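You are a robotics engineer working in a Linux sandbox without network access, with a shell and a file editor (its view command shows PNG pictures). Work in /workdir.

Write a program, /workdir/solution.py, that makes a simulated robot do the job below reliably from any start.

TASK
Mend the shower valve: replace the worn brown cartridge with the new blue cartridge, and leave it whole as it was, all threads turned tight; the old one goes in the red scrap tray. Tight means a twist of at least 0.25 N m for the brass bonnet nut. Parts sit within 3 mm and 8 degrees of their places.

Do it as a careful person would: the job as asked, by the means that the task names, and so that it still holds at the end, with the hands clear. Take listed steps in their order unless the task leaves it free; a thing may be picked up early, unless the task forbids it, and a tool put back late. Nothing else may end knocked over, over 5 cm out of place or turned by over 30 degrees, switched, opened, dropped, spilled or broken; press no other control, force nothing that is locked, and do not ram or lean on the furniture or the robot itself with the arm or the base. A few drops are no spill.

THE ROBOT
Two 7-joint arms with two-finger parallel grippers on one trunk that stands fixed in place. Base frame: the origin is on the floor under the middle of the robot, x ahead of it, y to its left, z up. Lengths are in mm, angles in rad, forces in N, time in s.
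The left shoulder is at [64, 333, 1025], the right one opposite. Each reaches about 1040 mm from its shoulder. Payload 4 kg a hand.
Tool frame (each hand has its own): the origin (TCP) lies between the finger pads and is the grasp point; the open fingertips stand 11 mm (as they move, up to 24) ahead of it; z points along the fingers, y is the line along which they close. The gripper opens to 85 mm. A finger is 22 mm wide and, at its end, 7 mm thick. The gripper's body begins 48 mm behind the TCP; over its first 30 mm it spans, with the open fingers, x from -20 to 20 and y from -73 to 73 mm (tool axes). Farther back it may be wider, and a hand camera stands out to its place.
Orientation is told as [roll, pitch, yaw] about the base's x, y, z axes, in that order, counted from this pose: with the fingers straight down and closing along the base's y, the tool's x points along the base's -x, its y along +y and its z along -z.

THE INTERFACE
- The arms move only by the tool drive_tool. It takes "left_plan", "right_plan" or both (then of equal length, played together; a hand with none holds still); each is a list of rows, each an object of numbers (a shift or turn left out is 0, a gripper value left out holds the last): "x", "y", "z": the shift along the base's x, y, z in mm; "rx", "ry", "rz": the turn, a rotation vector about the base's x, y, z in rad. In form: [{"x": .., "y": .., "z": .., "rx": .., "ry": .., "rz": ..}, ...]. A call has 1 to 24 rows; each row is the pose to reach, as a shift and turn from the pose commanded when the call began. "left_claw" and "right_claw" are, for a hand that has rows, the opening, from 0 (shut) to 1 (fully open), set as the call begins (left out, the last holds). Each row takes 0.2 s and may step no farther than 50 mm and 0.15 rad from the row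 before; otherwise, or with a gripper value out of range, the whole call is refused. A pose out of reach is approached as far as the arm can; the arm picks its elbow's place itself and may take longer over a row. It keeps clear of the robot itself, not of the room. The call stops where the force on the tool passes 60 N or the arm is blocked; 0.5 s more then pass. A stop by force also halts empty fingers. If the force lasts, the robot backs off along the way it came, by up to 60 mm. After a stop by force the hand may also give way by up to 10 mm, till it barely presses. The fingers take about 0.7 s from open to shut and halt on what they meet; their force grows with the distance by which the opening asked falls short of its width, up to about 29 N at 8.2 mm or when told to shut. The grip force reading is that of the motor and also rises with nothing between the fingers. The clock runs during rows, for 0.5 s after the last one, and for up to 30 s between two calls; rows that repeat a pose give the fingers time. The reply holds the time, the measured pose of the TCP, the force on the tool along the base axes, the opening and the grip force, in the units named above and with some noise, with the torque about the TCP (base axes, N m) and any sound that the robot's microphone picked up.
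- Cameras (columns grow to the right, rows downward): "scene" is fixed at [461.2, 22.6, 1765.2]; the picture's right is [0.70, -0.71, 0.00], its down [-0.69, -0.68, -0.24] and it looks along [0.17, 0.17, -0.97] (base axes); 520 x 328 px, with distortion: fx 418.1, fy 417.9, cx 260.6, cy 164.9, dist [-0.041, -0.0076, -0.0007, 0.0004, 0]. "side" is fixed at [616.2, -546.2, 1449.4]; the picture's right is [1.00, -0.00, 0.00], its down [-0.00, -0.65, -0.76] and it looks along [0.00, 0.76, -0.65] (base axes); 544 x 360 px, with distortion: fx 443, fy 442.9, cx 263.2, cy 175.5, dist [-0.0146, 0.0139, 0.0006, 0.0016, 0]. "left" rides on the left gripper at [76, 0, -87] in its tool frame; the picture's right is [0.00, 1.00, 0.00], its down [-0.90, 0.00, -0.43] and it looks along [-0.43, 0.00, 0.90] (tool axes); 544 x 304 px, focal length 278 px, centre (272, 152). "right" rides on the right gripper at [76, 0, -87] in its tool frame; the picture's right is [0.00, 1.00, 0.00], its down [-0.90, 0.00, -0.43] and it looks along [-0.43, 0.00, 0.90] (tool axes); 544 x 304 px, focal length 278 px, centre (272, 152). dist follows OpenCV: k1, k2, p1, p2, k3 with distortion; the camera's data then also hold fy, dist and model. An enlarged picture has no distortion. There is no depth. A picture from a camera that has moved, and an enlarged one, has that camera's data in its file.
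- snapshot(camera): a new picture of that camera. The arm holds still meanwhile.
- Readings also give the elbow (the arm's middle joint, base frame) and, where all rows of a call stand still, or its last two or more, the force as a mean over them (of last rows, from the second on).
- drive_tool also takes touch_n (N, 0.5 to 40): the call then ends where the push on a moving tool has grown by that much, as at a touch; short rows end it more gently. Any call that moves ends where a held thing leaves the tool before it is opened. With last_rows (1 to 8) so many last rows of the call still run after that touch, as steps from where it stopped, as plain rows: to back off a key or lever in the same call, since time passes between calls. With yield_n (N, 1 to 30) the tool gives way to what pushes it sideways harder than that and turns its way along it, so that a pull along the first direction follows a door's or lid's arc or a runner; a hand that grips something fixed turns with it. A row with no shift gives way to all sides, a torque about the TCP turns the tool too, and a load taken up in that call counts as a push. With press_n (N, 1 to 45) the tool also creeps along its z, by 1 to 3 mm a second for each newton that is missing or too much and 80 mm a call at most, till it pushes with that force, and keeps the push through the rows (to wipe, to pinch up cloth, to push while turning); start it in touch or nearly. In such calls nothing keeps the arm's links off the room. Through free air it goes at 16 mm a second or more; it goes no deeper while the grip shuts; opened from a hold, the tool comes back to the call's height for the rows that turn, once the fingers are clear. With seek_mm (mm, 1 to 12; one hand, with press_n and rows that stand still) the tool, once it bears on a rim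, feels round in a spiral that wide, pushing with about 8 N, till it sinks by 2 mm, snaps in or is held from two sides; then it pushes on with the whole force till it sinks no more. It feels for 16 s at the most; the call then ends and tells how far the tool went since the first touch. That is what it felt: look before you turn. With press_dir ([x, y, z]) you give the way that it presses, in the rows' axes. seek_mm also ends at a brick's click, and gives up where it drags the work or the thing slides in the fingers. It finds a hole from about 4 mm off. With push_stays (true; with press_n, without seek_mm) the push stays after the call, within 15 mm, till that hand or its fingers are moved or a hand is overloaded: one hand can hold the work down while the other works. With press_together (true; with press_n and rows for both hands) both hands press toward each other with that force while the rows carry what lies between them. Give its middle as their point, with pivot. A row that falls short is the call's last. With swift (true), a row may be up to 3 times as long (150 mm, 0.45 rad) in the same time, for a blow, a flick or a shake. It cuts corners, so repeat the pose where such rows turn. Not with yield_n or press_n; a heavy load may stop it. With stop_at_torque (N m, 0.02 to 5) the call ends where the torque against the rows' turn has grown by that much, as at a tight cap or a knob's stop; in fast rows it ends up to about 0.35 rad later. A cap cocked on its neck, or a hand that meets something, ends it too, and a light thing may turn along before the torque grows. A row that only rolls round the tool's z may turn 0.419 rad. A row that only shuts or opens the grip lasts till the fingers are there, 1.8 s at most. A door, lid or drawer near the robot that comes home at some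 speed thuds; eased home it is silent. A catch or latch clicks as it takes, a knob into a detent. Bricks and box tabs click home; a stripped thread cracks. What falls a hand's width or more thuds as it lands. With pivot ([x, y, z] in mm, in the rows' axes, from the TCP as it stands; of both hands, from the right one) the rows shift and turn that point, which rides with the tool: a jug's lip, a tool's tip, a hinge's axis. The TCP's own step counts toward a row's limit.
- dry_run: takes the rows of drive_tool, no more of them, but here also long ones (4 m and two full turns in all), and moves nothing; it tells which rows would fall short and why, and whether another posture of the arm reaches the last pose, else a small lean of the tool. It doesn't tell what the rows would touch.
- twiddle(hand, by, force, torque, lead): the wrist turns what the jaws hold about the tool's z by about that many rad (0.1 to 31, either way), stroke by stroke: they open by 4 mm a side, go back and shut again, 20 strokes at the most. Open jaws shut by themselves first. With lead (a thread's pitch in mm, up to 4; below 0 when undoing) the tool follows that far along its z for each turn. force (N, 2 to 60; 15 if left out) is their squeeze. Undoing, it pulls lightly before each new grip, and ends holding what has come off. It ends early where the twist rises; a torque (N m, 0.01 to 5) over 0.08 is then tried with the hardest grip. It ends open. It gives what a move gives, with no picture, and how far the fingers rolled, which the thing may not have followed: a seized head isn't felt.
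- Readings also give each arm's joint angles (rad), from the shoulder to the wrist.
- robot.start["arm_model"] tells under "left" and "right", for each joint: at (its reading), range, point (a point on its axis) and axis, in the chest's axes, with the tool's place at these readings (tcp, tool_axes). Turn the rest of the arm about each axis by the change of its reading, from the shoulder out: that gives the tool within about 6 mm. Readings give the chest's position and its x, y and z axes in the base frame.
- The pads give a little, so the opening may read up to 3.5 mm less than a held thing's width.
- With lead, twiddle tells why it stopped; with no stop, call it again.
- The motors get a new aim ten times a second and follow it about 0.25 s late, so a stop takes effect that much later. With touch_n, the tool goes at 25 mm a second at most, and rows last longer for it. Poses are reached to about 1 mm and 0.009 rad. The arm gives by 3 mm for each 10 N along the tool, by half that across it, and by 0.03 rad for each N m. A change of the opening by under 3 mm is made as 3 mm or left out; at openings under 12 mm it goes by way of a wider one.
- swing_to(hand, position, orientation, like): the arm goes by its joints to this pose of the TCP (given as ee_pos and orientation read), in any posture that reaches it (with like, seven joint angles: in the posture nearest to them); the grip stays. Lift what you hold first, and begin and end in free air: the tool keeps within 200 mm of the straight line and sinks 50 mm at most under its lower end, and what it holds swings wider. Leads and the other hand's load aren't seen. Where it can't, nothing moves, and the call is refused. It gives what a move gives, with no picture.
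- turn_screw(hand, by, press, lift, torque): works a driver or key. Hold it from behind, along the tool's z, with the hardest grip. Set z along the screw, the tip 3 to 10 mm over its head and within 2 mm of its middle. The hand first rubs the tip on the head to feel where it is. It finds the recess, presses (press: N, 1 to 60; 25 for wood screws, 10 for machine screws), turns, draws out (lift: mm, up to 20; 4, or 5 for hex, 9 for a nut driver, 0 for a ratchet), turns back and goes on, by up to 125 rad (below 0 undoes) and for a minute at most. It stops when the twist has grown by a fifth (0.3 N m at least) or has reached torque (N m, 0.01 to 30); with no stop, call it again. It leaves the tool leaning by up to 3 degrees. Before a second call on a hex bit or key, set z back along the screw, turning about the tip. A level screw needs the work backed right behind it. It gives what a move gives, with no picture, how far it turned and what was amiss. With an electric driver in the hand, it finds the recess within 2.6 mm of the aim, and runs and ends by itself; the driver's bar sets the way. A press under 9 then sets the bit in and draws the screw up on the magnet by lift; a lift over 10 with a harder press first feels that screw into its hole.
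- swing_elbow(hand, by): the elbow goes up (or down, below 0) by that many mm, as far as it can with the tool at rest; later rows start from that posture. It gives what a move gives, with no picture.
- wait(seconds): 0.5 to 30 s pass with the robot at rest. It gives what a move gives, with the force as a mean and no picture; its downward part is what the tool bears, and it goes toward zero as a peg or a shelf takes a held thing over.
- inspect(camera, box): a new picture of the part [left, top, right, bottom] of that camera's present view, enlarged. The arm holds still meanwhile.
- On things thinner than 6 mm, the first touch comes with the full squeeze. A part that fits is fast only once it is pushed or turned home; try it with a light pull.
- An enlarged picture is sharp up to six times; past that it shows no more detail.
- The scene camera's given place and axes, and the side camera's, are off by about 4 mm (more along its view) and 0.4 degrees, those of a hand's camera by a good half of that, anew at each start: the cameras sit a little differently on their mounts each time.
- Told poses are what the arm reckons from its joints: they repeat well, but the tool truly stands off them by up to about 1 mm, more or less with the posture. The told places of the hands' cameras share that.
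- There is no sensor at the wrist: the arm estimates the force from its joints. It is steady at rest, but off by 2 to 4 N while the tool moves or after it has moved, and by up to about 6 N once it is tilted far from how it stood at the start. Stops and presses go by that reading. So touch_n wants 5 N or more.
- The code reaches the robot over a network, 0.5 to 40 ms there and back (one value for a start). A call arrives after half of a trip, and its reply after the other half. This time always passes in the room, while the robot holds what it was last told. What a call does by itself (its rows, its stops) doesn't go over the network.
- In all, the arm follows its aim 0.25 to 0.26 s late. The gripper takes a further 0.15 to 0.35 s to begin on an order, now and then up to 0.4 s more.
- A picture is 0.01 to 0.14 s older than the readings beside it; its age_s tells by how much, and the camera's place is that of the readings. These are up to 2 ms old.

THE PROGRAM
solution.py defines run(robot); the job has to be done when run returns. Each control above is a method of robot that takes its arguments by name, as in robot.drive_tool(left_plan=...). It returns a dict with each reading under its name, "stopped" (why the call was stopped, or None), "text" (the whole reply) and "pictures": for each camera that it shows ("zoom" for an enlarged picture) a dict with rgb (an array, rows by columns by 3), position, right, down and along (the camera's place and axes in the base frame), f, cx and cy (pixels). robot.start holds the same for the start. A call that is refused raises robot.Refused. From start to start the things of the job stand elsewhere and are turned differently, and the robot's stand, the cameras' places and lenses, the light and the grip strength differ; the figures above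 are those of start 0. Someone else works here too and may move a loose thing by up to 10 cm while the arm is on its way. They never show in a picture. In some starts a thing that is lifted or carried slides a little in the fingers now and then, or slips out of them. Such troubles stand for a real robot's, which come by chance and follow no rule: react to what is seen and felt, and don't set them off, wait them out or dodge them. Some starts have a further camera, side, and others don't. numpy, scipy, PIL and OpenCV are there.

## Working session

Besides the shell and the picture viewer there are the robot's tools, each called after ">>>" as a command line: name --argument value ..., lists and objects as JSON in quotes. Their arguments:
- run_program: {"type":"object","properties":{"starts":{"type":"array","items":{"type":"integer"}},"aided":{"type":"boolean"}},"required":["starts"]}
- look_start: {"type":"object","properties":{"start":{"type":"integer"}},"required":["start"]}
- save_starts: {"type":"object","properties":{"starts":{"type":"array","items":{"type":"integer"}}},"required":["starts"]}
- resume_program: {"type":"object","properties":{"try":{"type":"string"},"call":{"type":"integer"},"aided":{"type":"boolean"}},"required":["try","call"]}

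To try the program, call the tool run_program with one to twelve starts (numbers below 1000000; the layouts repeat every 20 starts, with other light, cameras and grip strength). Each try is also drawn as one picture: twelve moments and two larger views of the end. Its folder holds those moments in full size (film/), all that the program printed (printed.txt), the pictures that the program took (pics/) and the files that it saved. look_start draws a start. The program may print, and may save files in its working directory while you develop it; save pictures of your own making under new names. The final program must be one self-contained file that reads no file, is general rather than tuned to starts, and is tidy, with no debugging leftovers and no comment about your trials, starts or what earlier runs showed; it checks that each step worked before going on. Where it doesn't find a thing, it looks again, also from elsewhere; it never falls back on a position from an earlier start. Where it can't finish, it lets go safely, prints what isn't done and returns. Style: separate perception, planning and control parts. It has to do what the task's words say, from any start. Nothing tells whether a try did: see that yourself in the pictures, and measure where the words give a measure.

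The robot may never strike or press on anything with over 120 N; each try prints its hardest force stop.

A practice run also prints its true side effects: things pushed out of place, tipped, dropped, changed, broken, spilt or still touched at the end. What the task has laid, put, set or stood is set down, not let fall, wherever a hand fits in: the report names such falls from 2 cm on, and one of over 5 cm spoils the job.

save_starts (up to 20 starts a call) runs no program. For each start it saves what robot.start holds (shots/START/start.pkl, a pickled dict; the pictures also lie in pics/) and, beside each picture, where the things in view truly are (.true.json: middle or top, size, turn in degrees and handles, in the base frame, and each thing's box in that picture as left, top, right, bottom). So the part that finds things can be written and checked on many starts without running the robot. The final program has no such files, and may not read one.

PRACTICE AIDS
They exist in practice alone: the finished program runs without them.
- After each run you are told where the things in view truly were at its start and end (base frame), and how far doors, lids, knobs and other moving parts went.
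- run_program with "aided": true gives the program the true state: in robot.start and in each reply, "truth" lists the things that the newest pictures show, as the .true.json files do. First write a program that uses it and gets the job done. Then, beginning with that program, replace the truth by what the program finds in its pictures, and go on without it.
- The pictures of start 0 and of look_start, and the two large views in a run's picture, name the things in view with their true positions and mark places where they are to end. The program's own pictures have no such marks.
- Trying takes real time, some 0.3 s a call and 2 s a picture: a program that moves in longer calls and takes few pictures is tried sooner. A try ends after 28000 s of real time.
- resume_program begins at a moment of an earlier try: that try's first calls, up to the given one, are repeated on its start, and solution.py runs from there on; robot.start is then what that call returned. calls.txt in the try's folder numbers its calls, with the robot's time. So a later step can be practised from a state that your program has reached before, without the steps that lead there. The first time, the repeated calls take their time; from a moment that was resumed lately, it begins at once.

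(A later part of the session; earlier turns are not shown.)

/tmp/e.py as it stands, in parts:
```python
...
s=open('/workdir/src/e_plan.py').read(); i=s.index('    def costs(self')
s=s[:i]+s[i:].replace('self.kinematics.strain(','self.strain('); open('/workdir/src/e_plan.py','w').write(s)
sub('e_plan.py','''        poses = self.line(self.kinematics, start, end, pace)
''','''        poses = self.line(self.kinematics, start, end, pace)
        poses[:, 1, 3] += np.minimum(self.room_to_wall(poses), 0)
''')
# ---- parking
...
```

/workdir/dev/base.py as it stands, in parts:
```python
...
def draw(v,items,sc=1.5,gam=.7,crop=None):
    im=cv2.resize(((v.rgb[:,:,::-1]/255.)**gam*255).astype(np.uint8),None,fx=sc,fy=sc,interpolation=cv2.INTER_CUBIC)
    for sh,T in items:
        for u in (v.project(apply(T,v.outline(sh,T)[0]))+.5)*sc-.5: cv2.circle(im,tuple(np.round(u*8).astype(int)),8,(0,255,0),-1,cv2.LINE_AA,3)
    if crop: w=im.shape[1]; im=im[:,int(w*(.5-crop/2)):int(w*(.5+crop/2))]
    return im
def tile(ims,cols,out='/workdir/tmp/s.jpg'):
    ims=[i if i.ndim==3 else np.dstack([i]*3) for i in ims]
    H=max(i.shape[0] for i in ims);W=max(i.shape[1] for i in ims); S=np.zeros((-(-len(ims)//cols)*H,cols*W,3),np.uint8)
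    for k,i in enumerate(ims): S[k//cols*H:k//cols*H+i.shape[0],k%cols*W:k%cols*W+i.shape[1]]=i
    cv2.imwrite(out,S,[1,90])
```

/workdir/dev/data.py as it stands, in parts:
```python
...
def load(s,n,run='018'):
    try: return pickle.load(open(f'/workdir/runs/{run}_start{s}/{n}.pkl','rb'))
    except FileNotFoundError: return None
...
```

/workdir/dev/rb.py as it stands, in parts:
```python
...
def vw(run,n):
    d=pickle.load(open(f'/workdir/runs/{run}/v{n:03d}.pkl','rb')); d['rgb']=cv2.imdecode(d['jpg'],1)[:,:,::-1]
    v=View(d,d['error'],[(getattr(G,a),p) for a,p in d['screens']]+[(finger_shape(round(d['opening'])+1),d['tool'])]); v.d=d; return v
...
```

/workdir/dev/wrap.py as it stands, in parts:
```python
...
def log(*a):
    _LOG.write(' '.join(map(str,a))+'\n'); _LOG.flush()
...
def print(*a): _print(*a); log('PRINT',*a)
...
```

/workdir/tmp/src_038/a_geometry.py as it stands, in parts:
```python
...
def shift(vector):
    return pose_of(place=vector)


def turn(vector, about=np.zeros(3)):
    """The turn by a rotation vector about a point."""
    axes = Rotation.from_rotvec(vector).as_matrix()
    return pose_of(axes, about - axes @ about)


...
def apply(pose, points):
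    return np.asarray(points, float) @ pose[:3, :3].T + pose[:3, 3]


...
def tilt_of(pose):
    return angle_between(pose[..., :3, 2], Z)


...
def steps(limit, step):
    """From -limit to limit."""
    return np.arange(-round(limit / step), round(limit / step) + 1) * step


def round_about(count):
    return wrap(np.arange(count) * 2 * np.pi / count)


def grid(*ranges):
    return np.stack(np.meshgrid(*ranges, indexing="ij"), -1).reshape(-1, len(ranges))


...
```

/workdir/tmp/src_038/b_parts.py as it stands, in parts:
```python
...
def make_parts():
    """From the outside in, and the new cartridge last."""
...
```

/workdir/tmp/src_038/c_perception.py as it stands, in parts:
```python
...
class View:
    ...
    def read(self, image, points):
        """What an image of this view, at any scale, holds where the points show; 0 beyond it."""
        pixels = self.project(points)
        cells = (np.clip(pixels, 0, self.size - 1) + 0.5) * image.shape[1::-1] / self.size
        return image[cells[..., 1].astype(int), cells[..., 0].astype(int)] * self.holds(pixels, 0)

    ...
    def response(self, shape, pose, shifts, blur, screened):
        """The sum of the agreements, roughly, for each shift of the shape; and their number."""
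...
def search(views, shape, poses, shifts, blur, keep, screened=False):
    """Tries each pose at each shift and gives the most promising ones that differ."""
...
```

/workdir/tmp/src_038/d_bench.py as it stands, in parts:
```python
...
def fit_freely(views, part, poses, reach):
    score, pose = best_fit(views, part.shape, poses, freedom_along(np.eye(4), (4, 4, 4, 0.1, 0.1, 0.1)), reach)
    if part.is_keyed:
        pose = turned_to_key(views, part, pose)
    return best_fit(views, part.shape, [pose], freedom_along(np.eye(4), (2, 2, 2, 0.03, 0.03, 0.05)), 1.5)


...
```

>>> run_program --starts '[8,9,1,2,6,13,15,17]' --aided true

```text
start 8: the program ran to its end; ended at 484 s after 123 calls; force stops 0; side effects: none; picture: runs/042_start8/film.png
truly, at the start (base frame, mm): new blue cartridge middle [748.0, 127.0, 783.0], turned 91.0 degrees; chrome sleeve middle [645.0, 110.0, 833.0], turned -90.0 degrees; round trim plate middle [645.0, 110.0, 824.0], turned -90.0 degrees; lever handle middle [615.0, 110.0, 872.0], turned -90.0 degrees; shower scrap top [604.0, -102.0, 744.0], turned -113.0 degrees
truly, at the end (base frame, mm): new blue cartridge middle [748.0, 127.0, 783.0], turned 91.0 degrees; chrome sleeve middle [646.0, 110.0, 833.0], turned -90.0 degrees; round trim plate middle [646.0, 109.0, 824.0], turned -90.0 degrees; lever handle middle [559.0, 292.0, 755.0], turned 177.0 degrees; worn brown cartridge middle [643.0, 110.0, 837.0], turned -90.0 degrees; shower scrap top [604.0, -102.0, 744.0], turned -113.0 degrees; valve leaflet middle [912.0, 201.0, 873.0], turned -87.0 degrees; red scrap tray middle [604.0, -102.0, 754.0], turned -113.0 degrees
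With the handle: dropped.
Stopped: the handle was not found. Not done: take off the handle; take off the trim plate; take off the sleeve; take off the bonnet nut; put the old cartridge in the tray; fit the new cartridge; fit the bonnet nut; fit the sleeve; fit the trim plate; fit the handle.

start 9: the program ran to its end; ended at 1463 s after 620 calls; force stops 0; side effects: shower handle on the floor; picture: runs/042_start9/film.png
truly, at the start (base frame, mm): new blue cartridge middle [603.0, 329.0, 783.0], turned -40.0 degrees; chrome sleeve middle [495.0, 110.0, 833.0], turned -90.0 degrees; round trim plate middle [495.0, 110.0, 824.0], turned -90.0 degrees; lever handle middle [465.0, 110.0, 872.0], turned -90.0 degrees; shower scrap top [515.0, -136.0, 744.0], turned -70.0 degrees; red scrap tray middle [515.0, -136.0, 754.0], turned -70.0 degrees; valve leaflet middle [737.0, 78.0, 873.0], turned -93.0 degrees; red patch cord middle [480.0, -361.0, 743.0]; yellow patch cord middle [385.0, -361.0, 743.0]
truly, at the end (base frame, mm): new blue cartridge middle [493.0, 110.0, 837.0], turned -90.0 degrees; chrome sleeve middle [495.0, 109.0, 833.0], turned -89.0 degrees; round trim plate middle [496.0, 109.0, 824.0], turned -89.0 degrees; lever handle middle [294.0, 74.0, 10.0], turned -137.0 degrees; worn brown cartridge middle [515.0, -135.0, 787.0], turned 149.0 degrees; shower scrap top [515.0, -136.0, 744.0], turned -70.0 degrees; valve leaflet middle [738.0, 78.0, 873.0], turned -93.0 degrees; yellow plug middle [361.0, -483.0, 746.0], turned -180.0 degrees; yellow patch cord middle [385.0, -361.0, 743.0]; yellow plug middle [409.0, -483.0, 746.0], turned 180.0 degrees; red plug middle [456.0, -483.0, 746.0], turned -180.0 degrees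; red patch cord middle [480.0, -361.0, 743.0]
With the handle: dropped.
With the trim plate: dropped.
With the sleeve: dropped.
With the bonnet nut: dropped.
With the old cartridge: dropped.
With the trim plate: the part slipped out of the fingers.
With the trim plate: dropped.
With the handle: dropped.
Stopped: the handle was not found. Not done: fit the handle.

start 1: the program ran to its end; ended at 1024 s after 514 calls; force stops 0; side effects: none; picture: runs/042_start1/film.png
truly, at the start (base frame, mm): new blue cartridge middle [658.0, 234.0, 783.0], turned 172.0 degrees; chrome sleeve middle [545.0, 110.0, 833.0], turned -90.0 degrees; round trim plate middle [545.0, 110.0, 824.0], turned -90.0 degrees; lever handle middle [515.0, 110.0, 872.0], turned -90.0 degrees; shower scrap top [488.0, -77.0, 744.0], turned -110.0 degrees; red scrap tray middle [488.0, -77.0, 754.0], turned -110.0 degrees
truly, at the end (base frame, mm): new blue cartridge middle [544.0, 110.0, 837.0], turned -90.0 degrees; chrome sleeve middle [546.0, 110.0, 833.0], turned -89.0 degrees; round trim plate middle [546.0, 109.0, 824.0], turned -90.0 degrees; lever handle middle [516.0, 110.0, 872.0], turned -90.0 degrees; worn brown cartridge middle [490.0, -78.0, 787.0], turned -29.0 degrees; shower scrap top [488.0, -77.0, 744.0], turned -110.0 degrees; red scrap tray middle [488.0, -77.0, 754.0], turned -110.0 degrees; valve leaflet middle [808.0, 118.0, 873.0], turned -86.0 degrees; yellow plug middle [411.0, -483.0, 746.0], turned -180.0 degrees; yellow patch cord middle [435.0, -361.0, 743.0]; yellow plug middle [459.0, -483.0, 746.0], turned 180.0 degrees
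With the trim plate: dropped.
With the sleeve: dropped.
With the bonnet nut: dropped.
With the old cartridge: dropped.
With the trim plate: it is no longer where it was.
With the handle: dropped.
The valve is mended.

start 2: the program ran to its end; ended at 1312 s after 654 calls; force stops 0; side effects: none; picture: runs/042_start2/film.png
truly, at the start (base frame, mm): new blue cartridge middle [770.0, 185.0, 783.0], turned -131.0 degrees; chrome sleeve middle [645.0, 160.0, 833.0], turned -90.0 degrees; round trim plate middle [645.0, 160.0, 824.0], turned -90.0 degrees; lever handle middle [615.0, 160.0, 872.0], turned -90.0 degrees; shower scrap top [620.0, -45.0, 744.0], turned -84.0 degrees; red scrap tray middle [620.0, -45.0, 754.0], turned -84.0 degrees; yellow patch cord middle [535.0, -311.0, 743.0]
truly, at the end (base frame, mm): new blue cartridge middle [644.0, 160.0, 837.0], turned -91.0 degrees; chrome sleeve middle [645.0, 160.0, 833.0], turned -92.0 degrees; round trim plate middle [646.0, 160.0, 824.0], turned -90.0 degrees; lever handle middle [616.0, 160.0, 872.0], turned -90.0 degrees; worn brown cartridge middle [630.0, -46.0, 755.0], turned 179.0 degrees; shower scrap top [620.0, -45.0, 744.0], turned -84.0 degrees; red scrap tray middle [620.0, -45.0, 754.0], turned -84.0 degrees; valve leaflet middle [921.0, 165.0, 873.0], turned -95.0 degrees
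With the handle: dropped.
With the trim plate: dropped.
With the sleeve: dropped.
With the bonnet nut: dropped.
With the old cartridge: dropped.
With the old cartridge: the part slipped out of the fingers.
With the old cartridge: it is no longer where it was.
With the old cartridge: the camera does not show how it lies in the hand.
With the old cartridge: the camera does not show how it lies in the hand.
With the old cartridge: it lies too awkwardly in the hand.
With the bonnet nut: dropped.
With the trim plate: it is no longer where it was.
With the trim plate: dropped.
The valve is mended.

start 6: the program ran to its end; ended at 1191 s after 564 calls; force stops 0; side effects: none; picture: runs/042_start6/film.png
truly, at the start (base frame, mm): new blue cartridge middle [504.0, 342.0, 783.0], turned -63.0 degrees; chrome sleeve middle [445.0, 210.0, 833.0], turned -90.0 degrees; round trim plate middle [445.0, 210.0, 824.0], turned -90.0 degrees; lever handle middle [415.0, 210.0, 872.0], turned -90.0 degrees; shower scrap top [467.0, -33.0, 744.0], turned -72.0 degrees; red scrap tray middle [467.0, -33.0, 754.0], turned -72.0 degrees; yellow patch cord middle [335.0, -261.0, 743.0]; red patch cord middle [430.0, -261.0, 743.0]
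truly, at the end (base frame, mm): new blue cartridge middle [443.0, 210.0, 837.0], turned -91.0 degrees; chrome sleeve middle [446.0, 211.0, 833.0], turned -75.0 degrees; round trim plate middle [446.0, 211.0, 824.0], turned -93.0 degrees; lever handle middle [416.0, 210.0, 872.0], turned -91.0 degrees; worn brown cartridge middle [466.0, -33.0, 787.0], turned 150.0 degrees; shower scrap top [467.0, -33.0, 744.0], turned -72.0 degrees; red scrap tray middle [467.0, -33.0, 754.0], turned -72.0 degrees; valve leaflet middle [743.0, 213.0, 873.0], turned -73.0 degrees; yellow plug middle [311.0, -383.0, 746.0], turned -180.0 degrees; yellow plug middle [359.0, -383.0, 746.0], turned 180.0 degrees; red plug middle [406.0, -383.0, 746.0], turned -180.0 degrees; red plug middle [454.0, -383.0, 746.0], turned 180.0 degrees; yellow patch cord middle [335.0, -261.0, 743.0]
With the handle: dropped.
With the sleeve: dropped.
With the bonnet nut: dropped.
With the old cartridge: dropped.
With the bonnet nut: dropped.
With the sleeve: dropped.
The valve is mended.

start 13: the program ran to its end; ended at 1257 s after 641 calls; force stops 0; side effects: none; picture: runs/042_start13/film.png
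truly, at the start (base frame, mm): new blue cartridge middle [591.0, 295.0, 783.0], turned -83.0 degrees; chrome sleeve middle [545.0, 110.0, 833.0], turned -90.0 degrees; round trim plate middle [545.0, 110.0, 824.0], turned -90.0 degrees; lever handle middle [515.0, 110.0, 872.0], turned -90.0 degrees; shower scrap top [632.0, -112.0, 744.0], turned -106.0 degrees; red scrap tray middle [632.0, -112.0, 754.0], turned -106.0 degrees
truly, at the end (base frame, mm): new blue cartridge middle [543.0, 110.0, 837.0], turned -89.0 degrees; chrome sleeve middle [545.0, 110.0, 833.0], turned -90.0 degrees; round trim plate middle [545.0, 109.0, 824.0], turned -90.0 degrees; lever handle middle [515.0, 109.0, 872.0], turned -88.0 degrees; worn brown cartridge middle [635.0, -113.0, 787.0], turned 150.0 degrees; shower scrap top [632.0, -112.0, 744.0], turned -106.0 degrees; red scrap tray middle [632.0, -112.0, 754.0], turned -106.0 degrees; valve leaflet middle [839.0, 133.0, 873.0], turned -83.0 degrees; yellow plug middle [411.0, -483.0, 746.0], turned -180.0 degrees; yellow patch cord middle [435.0, -361.0, 743.0]; yellow plug middle [459.0, -483.0, 746.0], turned 180.0 degrees
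With the handle: dropped.
With the sleeve: dropped.
With the bonnet nut: dropped.
With the old cartridge: dropped.
With the new cartridge: dropped.
With the new cartridge: dropped.
With the new cartridge: the part slipped out of the fingers.
With the bonnet nut: dropped.
With the bonnet nut: dropped.
With the handle: the part slipped out of the fingers.
The valve is mended.

start 15: the program ran to its end; ended at 1916 s after 825 calls; force stops 0; side effects: none; picture: runs/042_start15/film.png
truly, at the start (base frame, mm): new blue cartridge middle [754.0, 286.0, 783.0], turned 67.0 degrees; chrome sleeve middle [645.0, 110.0, 833.0], turned -90.0 degrees; round trim plate middle [645.0, 110.0, 824.0], turned -90.0 degrees; lever handle middle [615.0, 110.0, 872.0], turned -90.0 degrees; shower scrap top [730.0, -72.0, 744.0], turned -116.0 degrees
truly, at the end (base frame, mm): new blue cartridge middle [644.0, 110.0, 837.0], turned -90.0 degrees; chrome sleeve middle [646.0, 110.0, 833.0], turned -89.0 degrees; round trim plate middle [647.0, 109.0, 824.0], turned -91.0 degrees; lever handle middle [54.0, 174.0, 61.0], turned 57.0 degrees; worn brown cartridge middle [718.0, -100.0, 755.0], turned 61.0 degrees; shower scrap top [731.0, -73.0, 744.0], turned -116.0 degrees; valve leaflet middle [925.0, 137.0, 873.0], turned -87.0 degrees; red scrap tray middle [731.0, -73.0, 754.0], turned -116.0 degrees
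With the handle: dropped.
With the handle: the part slipped out of the fingers.
With the trim plate: dropped.
With the trim plate: the part slipped out of the fingers.
With the sleeve: dropped.
With the old cartridge: dropped.
With the old cartridge: the part slipped out of the fingers.
With the old cartridge: dropped.
With the new cartridge: dropped.
With the bonnet nut: dropped.
With the sleeve: dropped.
With the handle: the part slipped out of the fingers.
With the handle: dropped.
Stopped: the handle was not found. Not done: fit the handle.

start 17: the program ran to its end; ended at 701 s after 176 calls; force stops 0; side effects: shower handle is still touched; picture: runs/042_start17/film.png
truly, at the start (base frame, mm): new blue cartridge middle [647.0, 251.0, 783.0], turned -44.0 degrees; chrome sleeve middle [595.0, 110.0, 833.0], turned -90.0 degrees; round trim plate middle [595.0, 110.0, 824.0], turned -90.0 degrees; lever handle middle [565.0, 110.0, 872.0], turned -90.0 degrees; shower scrap top [530.0, -97.0, 744.0], turned -74.0 degrees
truly, at the end (base frame, mm): new blue cartridge middle [647.0, 251.0, 783.0], turned -44.0 degrees; chrome sleeve middle [596.0, 110.0, 833.0], turned -91.0 degrees; round trim plate middle [597.0, 110.0, 824.0], turned -90.0 degrees; lever handle middle [114.0, 28.0, 178.0], turned 58.0 degrees; worn brown cartridge middle [593.0, 110.0, 837.0], turned -90.0 degrees; shower scrap top [530.0, -97.0, 744.0], turned -74.0 degrees; valve leaflet middle [873.0, 143.0, 873.0], turned -103.0 degrees; red scrap tray middle [530.0, -97.0, 754.0], turned -74.0 degrees; yellow plug middle [461.0, -483.0, 746.0], turned -180.0 degrees; yellow patch cord middle [485.0, -361.0, 743.0]
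With the handle: dropped.
With the handle: the hand did not get through (it fell short).
With the handle: the hand did not get through (it fell short).
Stopped: the handle was not found. Not done: take off the handle; take off the trim plate; take off the sleeve; take off the bonnet nut; put the old cartridge in the tray; fit the new cartridge; fit the bonnet nut; fit the sleeve; fit the trim plate; fit the handle.
```

```bash
cd /workdir && for s in 8 17; do N=$(grep -n "DROP" runs/042_start$s/log.txt | tail -1 | cut -d: -f1); sed -n "$N,\$p" runs/042_start$s/log.txt | grep -v "^      c" | cut -c1-190 | head -26; echo; done; grep -B2 "fell short" runs/042_start17/log.txt | cut -c1-250
python3 - <<'EOF'
import pickle,cv2,numpy as np,re
L=open('runs/042_start8/log.txt').read(); L=L[L.rindex('DROP'):]
sv=[int(x) for x in re.search(r'tray \w+ .* \[(\d+), (\d+)\]',L).groups()]
ims=[]
for n in sv+[sv[1]+1,sv[1]+2]:
    d=pickle.load(open(f'runs/042_start8/v{n:03d}.pkl','rb')); ims.append(cv2.resize(cv2.imdecode(d['jpg'],1),(544,304)))
cv2.imwrite('tmp/s.jpg',np.vstack([np.hstack(ims[:2]),np.hstack(ims[2:])]))
EOF
```

```text
  = DROP at [644 110 920]
PRINT With the handle: dropped.
> free_hand c54 t101 handle
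  = fit_near handle v[20, 21, 22] s0.12 [637.7 109.2 865.6] yaw -162.6 tilt 1.2 | err [-5.7 -11.6 24.0] yaw 21 T.tilt 60 1.7s
    tray True [607 -103] [23, 24]
> find c68 t126 handle
  = leads [634 107 872] [787 -400 756] [646 206 764] [463 62 756] [718 107 786]
  = fit_lying handle v[25, 26] s0.58 [688.3 88.0 760.0] yaw -140.9 tilt 88.3 | err [59.4 -53.9 -100.2] yaw 43 T.tilt 60 3.2s
  = fit_tumbled handle v[25, 26] s0.36 [628.1 96.8 876.1] yaw -178.9 tilt 91.4 | err [2.0 -0.4 -8.3] yaw 5 T.tilt 60 25.0s
  = fit_lying handle v[27, 28] s0.25 [738.4 -339.6 772.8] yaw -0.9 tilt 179.3 | err [151.2 -452.1 -99.6] yaw -177 T.tilt 60 2.8s
  = fit_tumbled handle v[27, 28] s0.29 [750.6 -387.0 753.8] yaw -83.4 tilt 135.3 | err [127.3 -526.6 -119.1] yaw 101 T.tilt 60 23.9s
  = fit_lying handle v[29, 30] s0.32 [645.7 216.8 767.7] yaw -158.3 tilt 178.9 | err [59.8 -86.2 -2.2] yaw 115 T.tilt 180 2.8s
  = fit_tumbled handle v[29, 30] s0.60 [692.8 160.0 726.6] yaw 158.6 tilt 111.8 | err [114.1 -110.5 -13.6] yaw 72 T.tilt 180 24.6s
  = fit_lying handle v[31, 32] s0.34 [436.5 35.2 762.7] yaw -87.1 tilt 100.1 | err [-106.2 -284.4 1.1] yaw -174 T.tilt 180 2.7s
  = fit_tumbled handle v[31, 32] s0.41 [465.3 126.4 834.5] yaw -106.5 tilt 107.7 | err [-85.1 -184.4 54.1] yaw 167 T.tilt 180 22.1s
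  = fit_lying handle v[33, 34] s0.43 [689.3 59.5 756.2] yaw 89.6 tilt 93.4 | err [145.5 -204.1 -4.0] yaw 3 T.tilt 180 2.7s
  = fit_tumbled handle v[33, 34] s0.29 [733.2 134.6 806.4] yaw 102.0 tilt 76.4 | err [157.4 -145.8 76.9] yaw 15 T.tilt 180 24.8s
  = leads [844 44 756] [841 95 756] [835 191 756] [826 305 756] [844 -1 756]
  = fit_lying handle v[37, 38] s0.36 [855.5 11.6 753.0] yaw 92.4 tilt 90.5 | err [280.3 -252.1 -4.4] yaw 5 T.tilt 180 2.5s
  = fit_tumbled handle v[37, 38] s0.43 [793.2 110.3 731.3] yaw -85.3 tilt 80.3 | err [251.4 -209.5 -23.4] yaw -172 T.tilt 180 23.8s
  = fit_lying handle v[39, 40] s0.42 [845.8 159.8 757.9] yaw -88.2 tilt 88.0 | err [272.6 -161.0 -3.3] yaw -175 T.tilt 180 2.7s
  = fit_tumbled handle v[39, 40] s0.40 [815.5 116.1 761.5] yaw 85.5 tilt 85.6 | err [273.4 -152.4 21.7] yaw -2 T.tilt 180 24.2s
  = fit_lying handle v[41, 42] s0.41 [844.4 171.3 759.9] yaw -89.9 tilt 93.4 | err [270.4 -149.4 0.6] yaw -177 T.tilt 180 2.4s
  = fit_tumbled handle v[41, 42] s0.46 [843.5 182.2 765.0] yaw 93.6 tilt 90.9 | err [267.9 -85.2 -3.7] yaw 7 T.tilt 180 23.2s
  = fit_lying handle v[43, 44] s0.42 [835.8 288.1 763.5] yaw -90.9 tilt 95.0 | err [261.4 -32.1 2.6] yaw -178 T.tilt 180 2.6s
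  = fit_tumbled handle v[43, 44] s0.56 [831.0 240.5 785.9] yaw 88.9 tilt 103.0 | err [257.9 -27.9 13.3] yaw 2 T.tilt 180 24.3s

  = DROP at [594 110 909]
PRINT With the handle: dropped.
> free_hand c53 t102 handle
  = fit_near handle v[20, 21, 22] s0.10 [599.3 102.8 851.1] yaw 161.9 tilt 0.7 | err [457.5 83.8 687.8] yaw -165 T.tilt 90 1.7s
    tray True [532 -100] [23, 24]
> find c69 t132 handle
  = leads [595 206 762] [592 107 894] [664 107 784] [697 461 754] [643 461 754]
  = fit_lying handle v[25, 26] s0.25 [594.8 214.6 766.2] yaw -159.2 tilt 177.7 | err [453.7 176.9 572.8] yaw -126 T.tilt 90 2.6s
  = fit_tumbled handle v[25, 26] s0.57 [636.2 167.3 747.2] yaw -173.2 tilt 111.6 | err [493.0 149.9 558.9] yaw -140 T.tilt 90 25.0s
  = fit_lying handle v[27, 28] s0.74 [634.8 126.6 756.9] yaw -89.9 tilt 92.6 | err [535.9 69.8 575.5] yaw -57 T.tilt 90 3.2s
  = fit_tumbled handle v[27, 28] s0.25 [574.1 48.9 916.1] yaw 58.1 tilt 111.5 | err [480.6 36.3 758.3] yaw 91 T.tilt 90 24.5s
  = fit_lying handle v[29, 30] s0.59 [641.3 59.0 762.9] yaw 91.2 tilt 97.4 | err [541.6 59.4 577.2] yaw 124 T.tilt 90 2.8s
  = fit_tumbled handle v[29, 30] s0.42 [642.9 68.0 784.7] yaw 89.4 tilt 97.8 | err [544.1 67.4 597.5] yaw 122 T.tilt 90 22.6s
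  = fit_lying handle v[31, 32] s0.27 [756.5 432.8 752.6] yaw 162.1 tilt 88.4 | err [619.6 428.0 572.5] yaw -165 T.tilt 90 2.5s
  = fit_tumbled handle v[31, 32] s0.62 [736.7 506.0 735.2] yaw -159.5 tilt 115.1 | err [600.0 455.3 563.5] yaw -127 T.tilt 90 23.7s
  = fit_lying handle v[33, 34] s0.26 [647.3 430.2 757.9] yaw 161.5 tilt 91.0 | err [510.7 425.6 577.1] yaw -165 T.tilt 90 2.4s
  = fit_tumbled handle v[33, 34] s0.51 [651.0 490.4 766.2] yaw 0.7 tilt 112.5 | err [564.5 448.9 576.8] yaw 34 T.tilt 90 22.9s
  = fit_near handle v[35, 36] s0.52 [648.5 488.9 767.5] yaw 3.4 tilt 115.5 | err [561.7 449.0 576.0] yaw 36 T.tilt 90 0.8s
  = grip None 0.2s
  = detour None 0.3s
> drag c94 t297 handle
PRINT With the handle: the hand did not get through (it fell short).
> free_hand c95 t302 handle
  = fit_near handle v[37, 38, 39] s0.46 [647.8 489.7 765.3] yaw 3.3 tilt 114.1 | err [560.8 449.6 573.5] yaw 36 T.tilt 90 1.1s
PRINT With the handle: the hand did not get through (it fell short).
> free_hand c104 t318 handle

> drag c94 t297 handle
      c95 t302 [41.0 56.2 -110.6]x8 claw=0 -> [679.5 458.3 825.7] [-0.01 -0.35 1.57] F [-4 -19 6] T 0.36 w 0.0 23.5 q [0.4 1.1 1.0 1.2 -0.6 1.1 2.0] 
PRINT With the handle: the hand did not get through (it fell short).
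--
  = fit_near handle v[37, 38, 39] s0.46 [647.8 489.7 765.3] yaw 3.3 tilt 114.1 | err [560.8 449.6 573.5] yaw 36 T.tilt 90 1.1s
      c104 t318 [-115.7 -306.9 147.3]x20 claw=1 -> [561.4 124.4 1089.2] [-0.13 0.34 2.81] F [-1 1 -1] T -0.1 w 85.2 0.1 q [1.3 0.7 1.5 1.4 -0.7 1.3 0.4] 
PRINT With the handle: the hand did not get through (it fell short).
```

View /workdir/tmp/s.jpg

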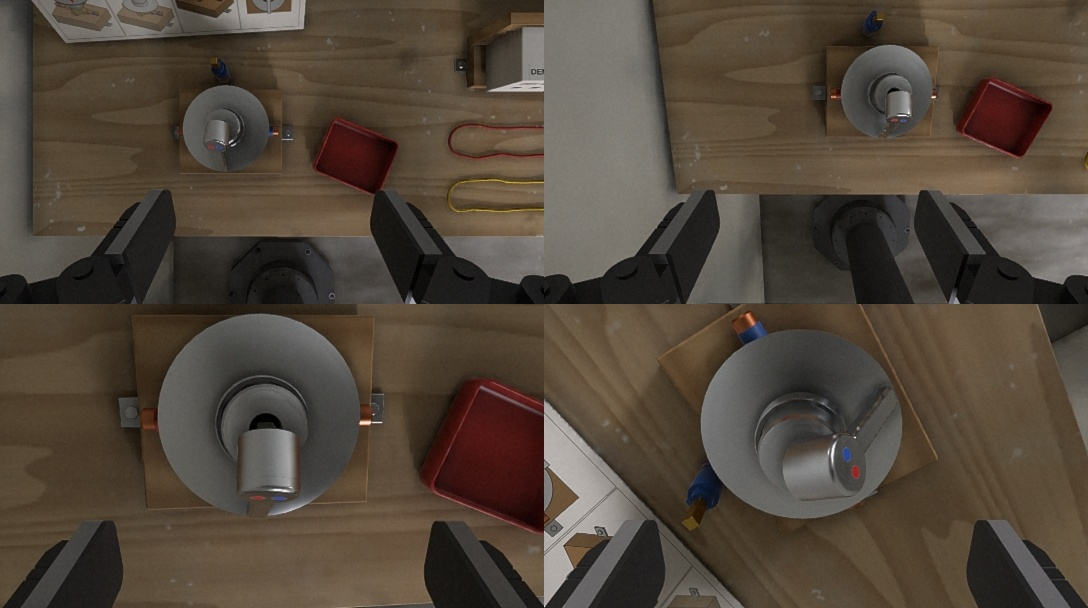

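```bash
cd /workdir && python3 - <<'EOF'
import re,glob,numpy as np,collections
D=collections.defaultdict(list)
for f in glob.glob('runs/027_*/log.txt')+glob.glob('runs/03[3-9]_*/log.txt')+glob.glob('runs/042_*/log.txt'):
    for m in re.finditer(r'= fit_(near|lying|tumbled|slid|held) (.*?) v\[.*?\] s(\S+) .*?err \[(.*?)\]',open(f).read()):
        e=np.abs(np.array(m[4].split(),float)).max()
        D[m[2],m[1],e<5].append(float(m[3]))
for k in sorted(D):
    if k[1] in('near',) or k[0]=='handle':
        v=np.sort(D[k]); print(k,len(v),v[:7] if k[2] else v[-7:])
EOF
N=$(grep -n "fit_tumbled handle v\[25" runs/042_start8/log.txt | cut -d: -f1); sed -n "$((N-7)),$((N+12))p" runs/042_start8/log.txt | cut -c1-170
```

```text
('bonnet nut', 'near', np.False_) 30 [0.1  0.11 0.11 0.11 0.61 0.7  0.84]
('bonnet nut', 'near', np.True_) 131 [0.48 0.5  0.52 0.55 0.57 0.58 0.59]
('handle', 'held', np.False_) 11 [0.73 0.76 0.77 0.77 0.78 0.8  0.81]
('handle', 'held', np.True_) 201 [0.5  0.55 0.56 0.57 0.57 0.57 0.58]
('handle', 'lying', np.False_) 52 [0.5  0.52 0.56 0.58 0.59 0.64 0.74]
('handle', 'lying', np.True_) 33 [0.51 0.56 0.56 0.61 0.63 0.68 0.7 ]
('handle', 'near', np.False_) 44 [0.44 0.46 0.52 0.52 0.53 0.72 0.83]
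('handle', 'near', np.True_) 164 [0.23 0.29 0.55 0.58 0.59 0.6  0.6 ]
('handle', 'slid', np.False_) 7 [0.04 0.12 0.21 0.28 0.32 0.74 0.83]
('handle', 'slid', np.True_) 120 [0.58 0.58 0.59 0.59 0.63 0.65 0.65]
('handle', 'tumbled', np.False_) 47 [0.56 0.57 0.58 0.6  0.61 0.61 0.62]
('handle', 'tumbled', np.True_) 3 [0.79 0.8  0.82]
('new cartridge', 'near', np.False_) 27 [0.38 0.39 0.42 0.59 0.63 0.69 0.73]
('new cartridge', 'near', np.True_) 185 [0.2  0.21 0.34 0.36 0.37 0.44 0.44]
('old cartridge', 'near', np.False_) 35 [0.33 0.35 0.4  0.42 0.55 0.65 0.72]
('old cartridge', 'near', np.True_) 54 [0.37 0.4  0.42 0.43 0.44 0.44 0.45]
('sleeve', 'near', np.False_) 25 [0.16 0.2  0.61 0.61 0.71 0.78 0.87]
('sleeve', 'near', np.True_) 112 [0.23 0.38 0.47 0.47 0.5  0.53 0.53]
('trim plate', 'near', np.False_) 33 [0.41 0.41 0.47 0.86 0.93 0.94 0.95]
('trim plate', 'near', np.True_) 138 [0.42 0.43 0.43 0.62 0.71 0.76 0.78]
      c67 t126 [22.5 170.2 -4.2]x8 claw=1 -> [606.4 210.1 1123.8] [0.00 0.21 3.14] F [0 -2 -2] T 0.03 w 85.3 0.0 q [0.8 0.6 1.2 1.1 -0.6 1.6 0.2] 
    tray True [607 -103] [23, 24]
> find c68 t126 handle
  = leads [634 107 872] [787 -400 756] [646 206 764] [463 62 756] [718 107 786]
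      c69 t128 [23.1 -91.5 -129.6]x6 claw=1 -> [629.8 118.6 993.9] [0.09 0.23 -3.13] F [-1 -0 -2] T 0.07 w 85.3 0.0 q [0.9 0.7 1.1 1.3 -0.8 1.3 0.2] 
      c71 t132 [-6.6 -31.5 -1.2]x18 claw=1 -> [623.6 87.3 992.7] [-0.00 0.00 1.04] F [-1 -1 -2] T -0.04 w 85.3 0.1 q [0.6 0.8 0.6 0.9 -0.4 1.6 1.9] 
  = fit_lying handle v[25, 26] s0.58 [688.3 88.0 760.0] yaw -140.9 tilt 88.3 | err [59.4 -53.9 -100.2] yaw 43 T.tilt 60 3.2s
  = fit_tumbled handle v[25, 26] s0.36 [628.1 96.8 876.1] yaw -178.9 tilt 91.4 | err [2.0 -0.4 -8.3] yaw 5 T.tilt 60 25.0s
      c73 t164 [32.4 -427.3 -111.3]x14 claw=1 -> [655.6 -340.0 881.3] [-0.73 -0.17 0.59] F [-0 -1 -2] T -0.05 w 85.3 0.1 q [1.0 1.2 0.5 0.7 -0.6 0.6 2.0] 
      c75 t168 [25.3 21.6 -21.1]x20 claw=1 -> [680.9 -318.3 860.5] [0.55 0.54 -3.06] F [-1 -2 -2] T 0.16 w 85.3 0.0 q [1.0 1.2 0.8 0.7 -1.1 0.7 -0.3] 
      c76 t172 [21.5 18.3 -18.3]x18 claw=1 -> [702.4 -300.6 841.8] [0.23 -0.72 -1.13] F [-1 -2 -1] T 0.08 w 85.3 0.1 q [1.0 1.3 0.9 0.7 -1.3 0.7 -2.3] 
  = fit_lying handle v[27, 28] s0.25 [738.4 -339.6 772.8] yaw -0.9 tilt 179.3 | err [151.2 -452.1 -99.6] yaw -177 T.tilt 60 2.8s
  = fit_tumbled handle v[27, 28] s0.29 [750.6 -387.0 753.8] yaw -83.4 tilt 135.3 | err [127.3 -526.6 -119.1] yaw 101 T.tilt 60 23.9s
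      c78 t203 [-67.3 526.9 42.9]x17 claw=1 -> [635.3 227.1 885.3] [0.00 -0.00 -1.05] F [-0 -0 -1] T -0.04 w 85.3 0.0 q [0.6 1.0 1.1 1.2 -0.8 1.4 -1.7] 
      c80 t206 [23.0 -0.7 -0.7]x10 claw=1 -> [658.2 225.9 884.4] [0.00 0.01 -2.10] F [-2 0 0] T -0.16 w 85.3 0.0 q [0.5 0.9 0.9 1.1 -0.7 1.3 -0.8] 
  = fit_lying handle v[29, 30] s0.32 [645.7 216.8 767.7] yaw -158.3 tilt 178.9 | err [59.8 -86.2 -2.2] yaw 115 T.tilt 180 2.8s
  = fit_tumbled handle v[29, 30] s0.60 [692.8 160.0 726.6] yaw 158.6 tilt 111.8 | err [114.1 -110.5 -13.6] yaw 72 T.tilt 180 24.6s
      c82 t235 [-174.4 -152.0 -7.8]x8 claw=1 -> [483.5 73.4 876.8] [-0.00 -0.00 -2.61] F [0 -1 -0] T -0.01 w 85.3 0.2 q [1.0 0.7 0.8 1.6 -0.6 1.1 -0.6] 
      c84 t239 [-8.0 -31.2 -0.2]x14 claw=1 -> [475.4 42.4 876.7] [-0.00 -0.00 2.09] F [-0 0 -2] T -0.11 w 85.3 0.1 q [0.8 0.6 0.4 1.6 -0.3 1.0 0.7] 
      c86 t241 swing_to  -> [475.4 42.5 876.4] [-0.00 0.00 2.09] F [0 -1 -2] T -0.06 w 85.3 0.0 q [1.1 0.8 1.0 1.6 -0.7 1.1 1.0] 
```

```bash
cd /workdir && cat src/c_perception.py; cat dev/base.py | head -30
```

```text
from b_parts import *  # dev
# ======================================================================================
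# Perception: pictures, and fitting the edges of a shape to them
# ======================================================================================

RAY_STEPS = np.r_[np.arange(1.0, 12), np.arange(12, 130, 3.0)]


def camera_pose(picture):
    axes = np.column_stack([picture[key] for key in ("right", "down", "along")])
    return pose_of(Rotation.from_matrix(axes).as_matrix(), picture["position"])


class View:
    """A picture, its camera, and the screens (shape, pose) that may hide things in it."""

    def __init__(self, picture, mount_error=np.eye(4), screens=()):
        self.told = camera_pose(picture)
        self.pose = self.told @ mount_error
        self.focus, self.centre = picture["f"], np.array([picture["cx"], picture["cy"]])
        self.screens = list(screens)
        self.rgb = np.asarray(picture["rgb"], np.float32)
        self.size = np.array(self.rgb.shape[1::-1])
        self.tone = np.log(self.rgb + 0.2 * self.rgb.mean())
        self._fields, self._tones = {}, {}

    @property
    def eye(self):
        return self.pose[:3, 3]

    def project(self, points, pose=None):
        local = apply(inverse(self.pose if pose is None else pose), points)
        return self.centre + self.focus * local[..., :2] / np.maximum(local[..., 2:], 1.0)

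    def point_at(self, pixel, height):
        """The point at this height that a pixel shows."""
        ray = self.pose[:3, :3] @ np.r_[(pixel - self.centre) / self.focus, 1]
        return self.eye + ray * (height - self.eye[2]) / ray[2]

    def holds(self, pixels, border=2):
        return np.all((pixels >= border) & (pixels < self.size - 1 - border), -1)

    def read(self, image, points):
        """What an image of this view, at any scale, holds where the points show; 0 beyond it."""
        pixels = self.project(points)
        cells = (np.clip(pixels, 0, self.size - 1) + 0.5) * image.shape[1::-1] / self.size
        return image[cells[..., 1].astype(int), cells[..., 0].astype(int)] * self.holds(pixels, 0)

    def scale_at(self, point):
        """Pixels per mm."""
        return self.focus / max((point - self.eye) @ self.pose[:3, 2], 30.0)

    def silhouette(self, things, grow=0):
        mask = np.zeros(self.size[::-1], np.uint8)
        for shape, pose in things:
            for piece in shape.pieces:
                cv2.fillConvexPoly(mask, cv2.convexHull(np.round(self.project(apply(pose, piece))).astype(np.int32)), 1)
        return cv2.dilate(mask, np.ones((2 * grow + 1,) * 2, np.uint8)) > 0

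    def hidden(self, points, screens):
        rays = points[:, None] + unit(self.eye - points)[:, None] * RAY_STEPS[:, None]
        hidden = np.zeros(len(points), bool)
        for shape, pose in screens:
            local = apply(inverse(pose), rays[~hidden])
            if np.any(np.linalg.norm(local[:, ::4] - shape.middle, axis=-1) < shape.radius + 6):
                hidden[~hidden] = shape.distance(local).min(1) < -0.4
        return hidden

    def outline(self, shape, pose, screened=True, every=1):
        """The visible edge points of a shape, in its own frame, with their normals in the picture."""
        points, tangents = (part[::every] for part in shape.edges(apply(inverse(pose), self.eye)))
        pixels = self.project(apply(pose, points))
        along = self.project(apply(pose, points + 0.1 * tangents)) - pixels
        seen = self.holds(pixels) | (not screened)
        seen[seen] = ~self.hidden(apply(pose, points[seen]), [(shape, pose)] + (self.screens if screened else []))
        return points[seen], unit(along[seen])[:, ::-1] * [1, -1]

    def field(self, blur):
        """How clear an edge is at each place, as a complex number at twice its normal's angle.
        The more it is blurred, the smaller the image."""
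        blur = 2 ** (round(2 * np.log2(max(blur, 0.7))) / 2)
        if blur not in self._fields:
            tone = cv2.GaussianBlur(self.tone, (0, 0), max(0.4 * blur, 0.6))
            gx, gy = cv2.Sobel(tone, -1, 1, 0), cv2.Sobel(tone, -1, 0, 1)
            tensor = np.dstack([term.sum(2) for term in (gx * gx - gy * gy, 2 * gx * gy, gx * gx + gy * gy)])
            tensor = cv2.GaussianBlur(tensor, (0, 0), 0.7 * blur)
            field = tensor[..., :2] / (tensor[..., 2:] + 4 * np.median(tensor[..., 2]) + 1e-6)
            field = cv2.resize(field, tuple(int(n / max(0.6 * blur, 1)) for n in self.size))
            self._fields[blur] = field[..., 0] + 1j * field[..., 1]
        return self._fields[blur]

    def agreement(self, shape, pose, blur):
        """For each visible edge point of a shape, from -1 to 1: how well the picture shows it."""
        points, normals = self.outline(shape, pose)
        field = self.field(blur * self.scale_at(apply(pose, shape.middle)))
        return (self.read(field, apply(pose, points)) * (normals @ [1, -1j]) ** 2).real

    def response(self, shape, pose, shifts, blur, screened):
        """The sum of the agreements, roughly, for each shift of the shape; and their number."""
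        points, normals = self.outline(shape, pose, screened, every=max(1, round(blur)))
        middle = apply(pose, shape.middle)
        field = self.field(blur * self.scale_at(middle))
        cells = (self.project(apply(pose, points)) - self.project(middle)) * field.shape[1] / self.size[0]
        half = int(min(np.abs(cells).max(initial=0), max(field.shape))) + 1
        columns, rows = np.clip(np.round(cells).astype(int) + half, 0, 2 * half).T
        stamp = np.zeros((2 * half + 1,) * 2, np.complex64)
        np.add.at(stamp, (rows, columns), (normals @ [1, 1j]) ** 2)
        sums = sum(cv2.filter2D(part(field).copy(), -1, part(stamp).copy(), borderType=cv2.BORDER_CONSTANT)
                   for part in (np.real, np.imag))
        return self.read(sums, middle + shifts), len(points)

    def nearest_edges(self, pixels, normals, reach):
        """The edge that best suits each pixel within reach along its normal, and how clear it is."""
        step = max(round(reach / 10, 1), 0.4)
        offsets = np.arange(-12, 13) * step
        if step not in self._tones:
            self._tones[step] = cv2.GaussianBlur(self.tone, (0, 0), max(step, 0.7))
        lines = pixels[:, None] + offsets[:, None] * normals[:, None]
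        aside = (normals[:, ::-1] * [1, -1])[:, None] * max(2 * step, 1.5)
        profile = sum(cv2.remap(self._tones[step], (lines + side * aside).astype(np.float32), None, cv2.INTER_LINEAR,
                                borderMode=cv2.BORDER_REPLICATE) for side in (-1, 0, 1))
        slope = np.linalg.norm(profile[:, 2:] - profile[:, :-2], axis=2)
        before, here, after = slope[:, :-2], slope[:, 1:-1], slope[:, 2:]
        clarity = here ** 2 / (here ** 2 + 4 * np.median(here) ** 2 + 1e-9)
        merit = clarity * np.exp(-2 * (offsets[2:-2] / reach) ** 2) * ((here >= before) & (here > after))
        best = np.arange(len(pixels)), merit.argmax(1)
        offset = 0.5 * (before - after)[best] / np.minimum((before - 2 * here + after)[best], -1e-9)
        found = offsets[2:-2][best[1]] + step * np.clip(offset, -0.5, 0.5)
        return pixels + found[:, None] * normals, clarity[best] * (merit[best] > 0)


def motion(amounts, about=np.zeros(3)):
    """A shift (three amounts) and a turn about a point (three more)."""
    return shift(amounts[:3]) @ turn(amounts[3:], about)


def freedom_along(pose, sizes):
    """Shifts along and turns about the axes of a pose, of these expected sizes, as rows."""
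    rows = np.kron(np.eye(2), pose[:3, :3].T) * np.array(sizes)[:, None]
    return rows[np.array(sizes) > 0]


def match_edges(view, shape, pose, reach):
    """Pairs the shape's edges with the picture's. Gives a function of the shape's and the camera's
    pose that tells the misses in mm, and the pairs' weights."""
    points, normals = view.outline(shape, pose)
    if len(points) < 8:
        return (lambda *poses: np.zeros(0)), np.zeros(0)
    scale = view.scale_at(apply(pose, shape.middle))
    targets, weights = view.nearest_edges(view.project(apply(pose, points)), normals, max(reach * scale, 1.5))

    def misses(shape_pose, eye_pose=None):
        return ((view.project(apply(shape_pose, points), eye_pose) - targets) * normals).sum(1) / scale
    return misses, weights


def robust_solve(misses, weights, amounts, spread):
    """Gauss-Newton with Cauchy weights. The amounts are in units of their expected size."""
    miss, ones = misses(amounts), np.eye(len(amounts))
    slopes = np.stack([misses(amounts + 1e-3 * axis) - miss for axis in ones], 1) / 1e-3
    for _ in range(4):
        weighted = slopes.T * weights / (spread ** 2 + miss ** 2) / 8
        step = np.linalg.solve(weighted @ slopes + ones, weighted @ miss + amounts)
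        amounts, miss = amounts - step, miss - slopes @ step
    return amounts


def refine(views, shape, pose, freedom, reach=2.0):
    """The pose that best fits the pictures. Each row of freedom is a motion that it may make."""
    middle, amounts = apply(pose, shape.middle), np.zeros(len(freedom))

    def moved(by):
        return motion(by @ freedom, middle) @ pose

    for within in np.geomspace(reach, 0.6, 5):
        parts, weights = zip(*(match_edges(view, shape, moved(amounts), within) for view in views))
        amounts = robust_solve(lambda by: np.concatenate([part(moved(by)) for part in parts]),
                               np.concatenate(weights), amounts, within / 3)
    return moved(amounts)


def rate(views, shape, pose, blur=0.4):
    """The mean agreement of the shape's visible edges with the pictures."""
    agreements = np.concatenate([view.agreement(shape, pose, blur) for view in views])
    return agreements.sum() / max(len(agreements), 0.2 * len(shape.points))


def search(views, shape, poses, shifts, blur, keep, screened=False):
    """Tries each pose at each shift and gives the most promising ones that differ."""
    found = []
    for pose in poses:
        sums, counts = zip(*(view.response(shape, pose, shifts, blur, screened) for view in views))
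        scores = sum(sums) / (sum(counts) + 10)
        found.append((scores.max(), shift(shifts[scores.argmax()]) @ pose))
    kept, probes = [], shape.middle + shape.radius * np.eye(3)
    for _, pose in sorted(found, key=lambda entry: -entry[0]):
        if all(np.abs(apply(pose, probes) - apply(other, probes)).max() > blur for other in kept):
            kept.append(pose)
        if len(kept) == keep:
            break
    return kept


def best_fit(views, shape, poses, freedom, reach=2.0):
    """Refines each pose and gives the best score with its pose."""
    fits = [refine(views, shape, pose, freedom, reach) for pose in poses]
    return max(((rate(views, shape, fit), fit) for fit in fits), key=lambda entry: entry[0])


def calibrate(views, things):
    """Fits the error of the camera's mount along with things (shape, pose, freedom) that it saw
    from several sides. Gives that error and the things' poses."""
    sizes = np.array([3, 3, 3, 0.005, 0.005, 0.005])
    bounds = np.cumsum([6] + [len(freedom) for _, _, freedom in things])
    screens = [view.screens for view in views]

    def unpack(by):
        own, *others = np.split(by, bounds[:-1])
        return motion(own * sizes), [motion(amounts @ freedom, apply(pose, shape.middle)) @ pose
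                                     for amounts, (shape, pose, freedom) in zip(others, things)]

    def misses(by):
        error, poses = unpack(by)
        return np.concatenate([part(poses[index], view.told @ error) for view, index, part, _ in pairs])

    amounts = np.zeros(bounds[-1])
    for reach in np.geomspace(9, 0.6, 12):
        error, poses = unpack(amounts)
        pairs = []
        for view, own_screens in zip(views, screens):
            view.pose = view.told @ error
            for index, (shape, _, _) in enumerate(things):
                others = [(other[0], pose) for other, pose in zip(things, poses) if other[0] is not shape]
                view.screens = own_screens + others
                pairs.append((view, index, *match_edges(view, shape, poses[index], reach)))
        amounts = robust_solve(misses, np.concatenate([pair[3] for pair in pairs]), amounts, reach / 3)
    return unpack(amounts)
import sys,time; sys.path.insert(0,'/workdir/src')
from data import *
from c_perception import *
np.set_printoptions(precision=2,suppress=True,linewidth=160)
cal=pickle.load(open('/workdir/dev/cal0.pkl','rb'))
S6=(0,4,7,15,17,18)
def tool(p):
    r=p['reading']; return pose_of(Rot.from_euler('xyz',r['left_orientation']).as_matrix()@R0,r['left_ee_pos'])
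def view(s,n,screens=(),c=True):
    p=load(s,n); return View(p,motion(cal[s]) if c else np.eye(4),[(finger_shape(round(p['reading']['left_grip_width'])+1),tool(p))]+list(screens))
NAME=dict(handle='lever',plate='round',sleeve='chrome',nut='brass',new='new blue',old='worn')
def true_pose(p,k):
    t=tr(p,NAME[k]); a=np.radians(t['yaw']-90); off=dict(handle=29.5,new=1.7,old=1.7).get(k,0)
    return upright([t['centre'][0]-off*np.cos(a),t['centre'][1]-off*np.sin(a),t['foot_top_z'][0]],a)
def draw(v,items,sc=1.5,gam=.7,crop=None):
    im=cv2.resize(((v.rgb[:,:,::-1]/255.)**gam*255).astype(np.uint8),None,fx=sc,fy=sc,interpolation=cv2.INTER_CUBIC)
    for sh,T in items:
        for u in (v.project(apply(T,v.outline(sh,T)[0]))+.5)*sc-.5: cv2.circle(im,tuple(np.round(u*8).astype(int)),8,(0,255,0),-1,cv2.LINE_AA,3)
    if crop: w=im.shape[1]; im=im[:,int(w*(.5-crop/2)):int(w*(.5+crop/2))]
    return im
def tile(ims,cols,out='/workdir/tmp/s.jpg'):
    ims=[i if i.ndim==3 else np.dstack([i]*3) for i in ims]
    H=max(i.shape[0] for i in ims);W=max(i.shape[1] for i in ims); S=np.zeros((-(-len(ims)//cols)*H,cols*W,3),np.uint8)
    for k,i in enumerate(ims): S[k//cols*H:k//cols*H+i.shape[0],k%cols*W:k%cols*W+i.shape[1]]=i
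    cv2.imwrite(out,S,[1,90])
```

```bash
cd /workdir/dev && cat > t_perch.py <<'EOF'
from rb import *
run='042_start8'
vs=[vw(run,25),vw(run,26)]; part=make_parts()[0]
t=[x for x in vs[0].d['truth'] if x['name'].startswith('lever')][0]; print({k:t[k] for k in t if k in('centre','yaw','tilt')})
att=[turn(Z*y)@turn(Y*tl) for y in np.pi+steps(.2,.1) for tl in np.arange(.8,1.3,.1)]
poses=[shift(np.array(t['centre'])-apply(a,part.shape.middle))@a for a in att]
s,P=fit_freely(vs,part,search(vs,part.shape,poses,grid(steps(15,1),steps(15,1),steps(15,1.5)),1.2,4),2.5)
print('true',s,P[:3,3],np.degrees(tilt_of(P)),apply(P,part.shape.middle))
place=np.array([634,107,887.])
def coarse(pose,blur):
    shifts=grid(steps(45,3),steps(45,3),steps(40,4))
    su,c=zip(*(v.response(part.shape,pose,shifts,blur,False) for v in vs)); return (sum(su)/(sum(c)+10)).max()
for blur in (3,2):
  print(blur,'coarse at true',coarse(P,blur),[round(coarse(shift(place-apply(a,part.shape.middle))@a,blur),2) for a in [turn(Z*np.pi)@turn(Y*tl) for tl in np.linspace(0,np.pi,11)]])
spins=round_about(18)
attitudes = [turn(Z * yaw) @ turn(Y * tilt) @ turn(Z * spin) for tilt in np.linspace(0, np.pi, 11) for yaw in round_about(1 + int(19 * np.sin(tilt))) for spin in spins]
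poses = [shift(place - apply(a, part.shape.middle)) @ a for a in attitudes]
t0=time.time(); F=search(vs,part.shape,poses,grid(steps(45,3),steps(45,3),steps(40,4)),3,120); print(time.time()-t0)
for i,f in enumerate(F):
    e=np.abs(apply(f,part.shape.points)-apply(P,part.shape.points)).max()
    if e<20 or i<5: print(i,round(e,1),round(coarse(f,3),2),round(fit_freely(vs,part,[f],6)[0],2))
tile([draw(v,[(part.shape,P)],1.2) for v in vs],2)
EOF
python3 t_perch.py
```

```text
{'centre': [616.0, 112.0, 857.0], 'yaw': -94.0, 'tilt': 60}
true 0.5546722854361311 [643.69 110.28 875.19] 60.65826470227782 [616.41 111.93 857.28]
3 coarse at true 0.29447898 [np.float32(0.16), np.float32(0.17), np.float32(0.22), np.float32(0.18), np.float32(0.25), np.float32(0.2), np.float32(0.18), np.float32(0.17), np.float32(0.18), np.float32(0.2), np.float32(0.13)]
2 coarse at true 0.35408157 [np.float32(0.17), np.float32(0.17), np.float32(0.22), np.float32(0.18), np.float32(0.27), np.float32(0.2), np.float32(0.2), np.float32(0.18), np.float32(0.19), np.float32(0.2), np.float32(0.14)]
19.148489713668823
0 105.5 0.21 0.08
1 116.4 0.21 0.15
2 97.9 0.16 0.12
3 101.5 0.21 0.13
4 91.5 0.23 0.17
26 11.2 0.24 0.12
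45 17.2 0.27 0.33
```

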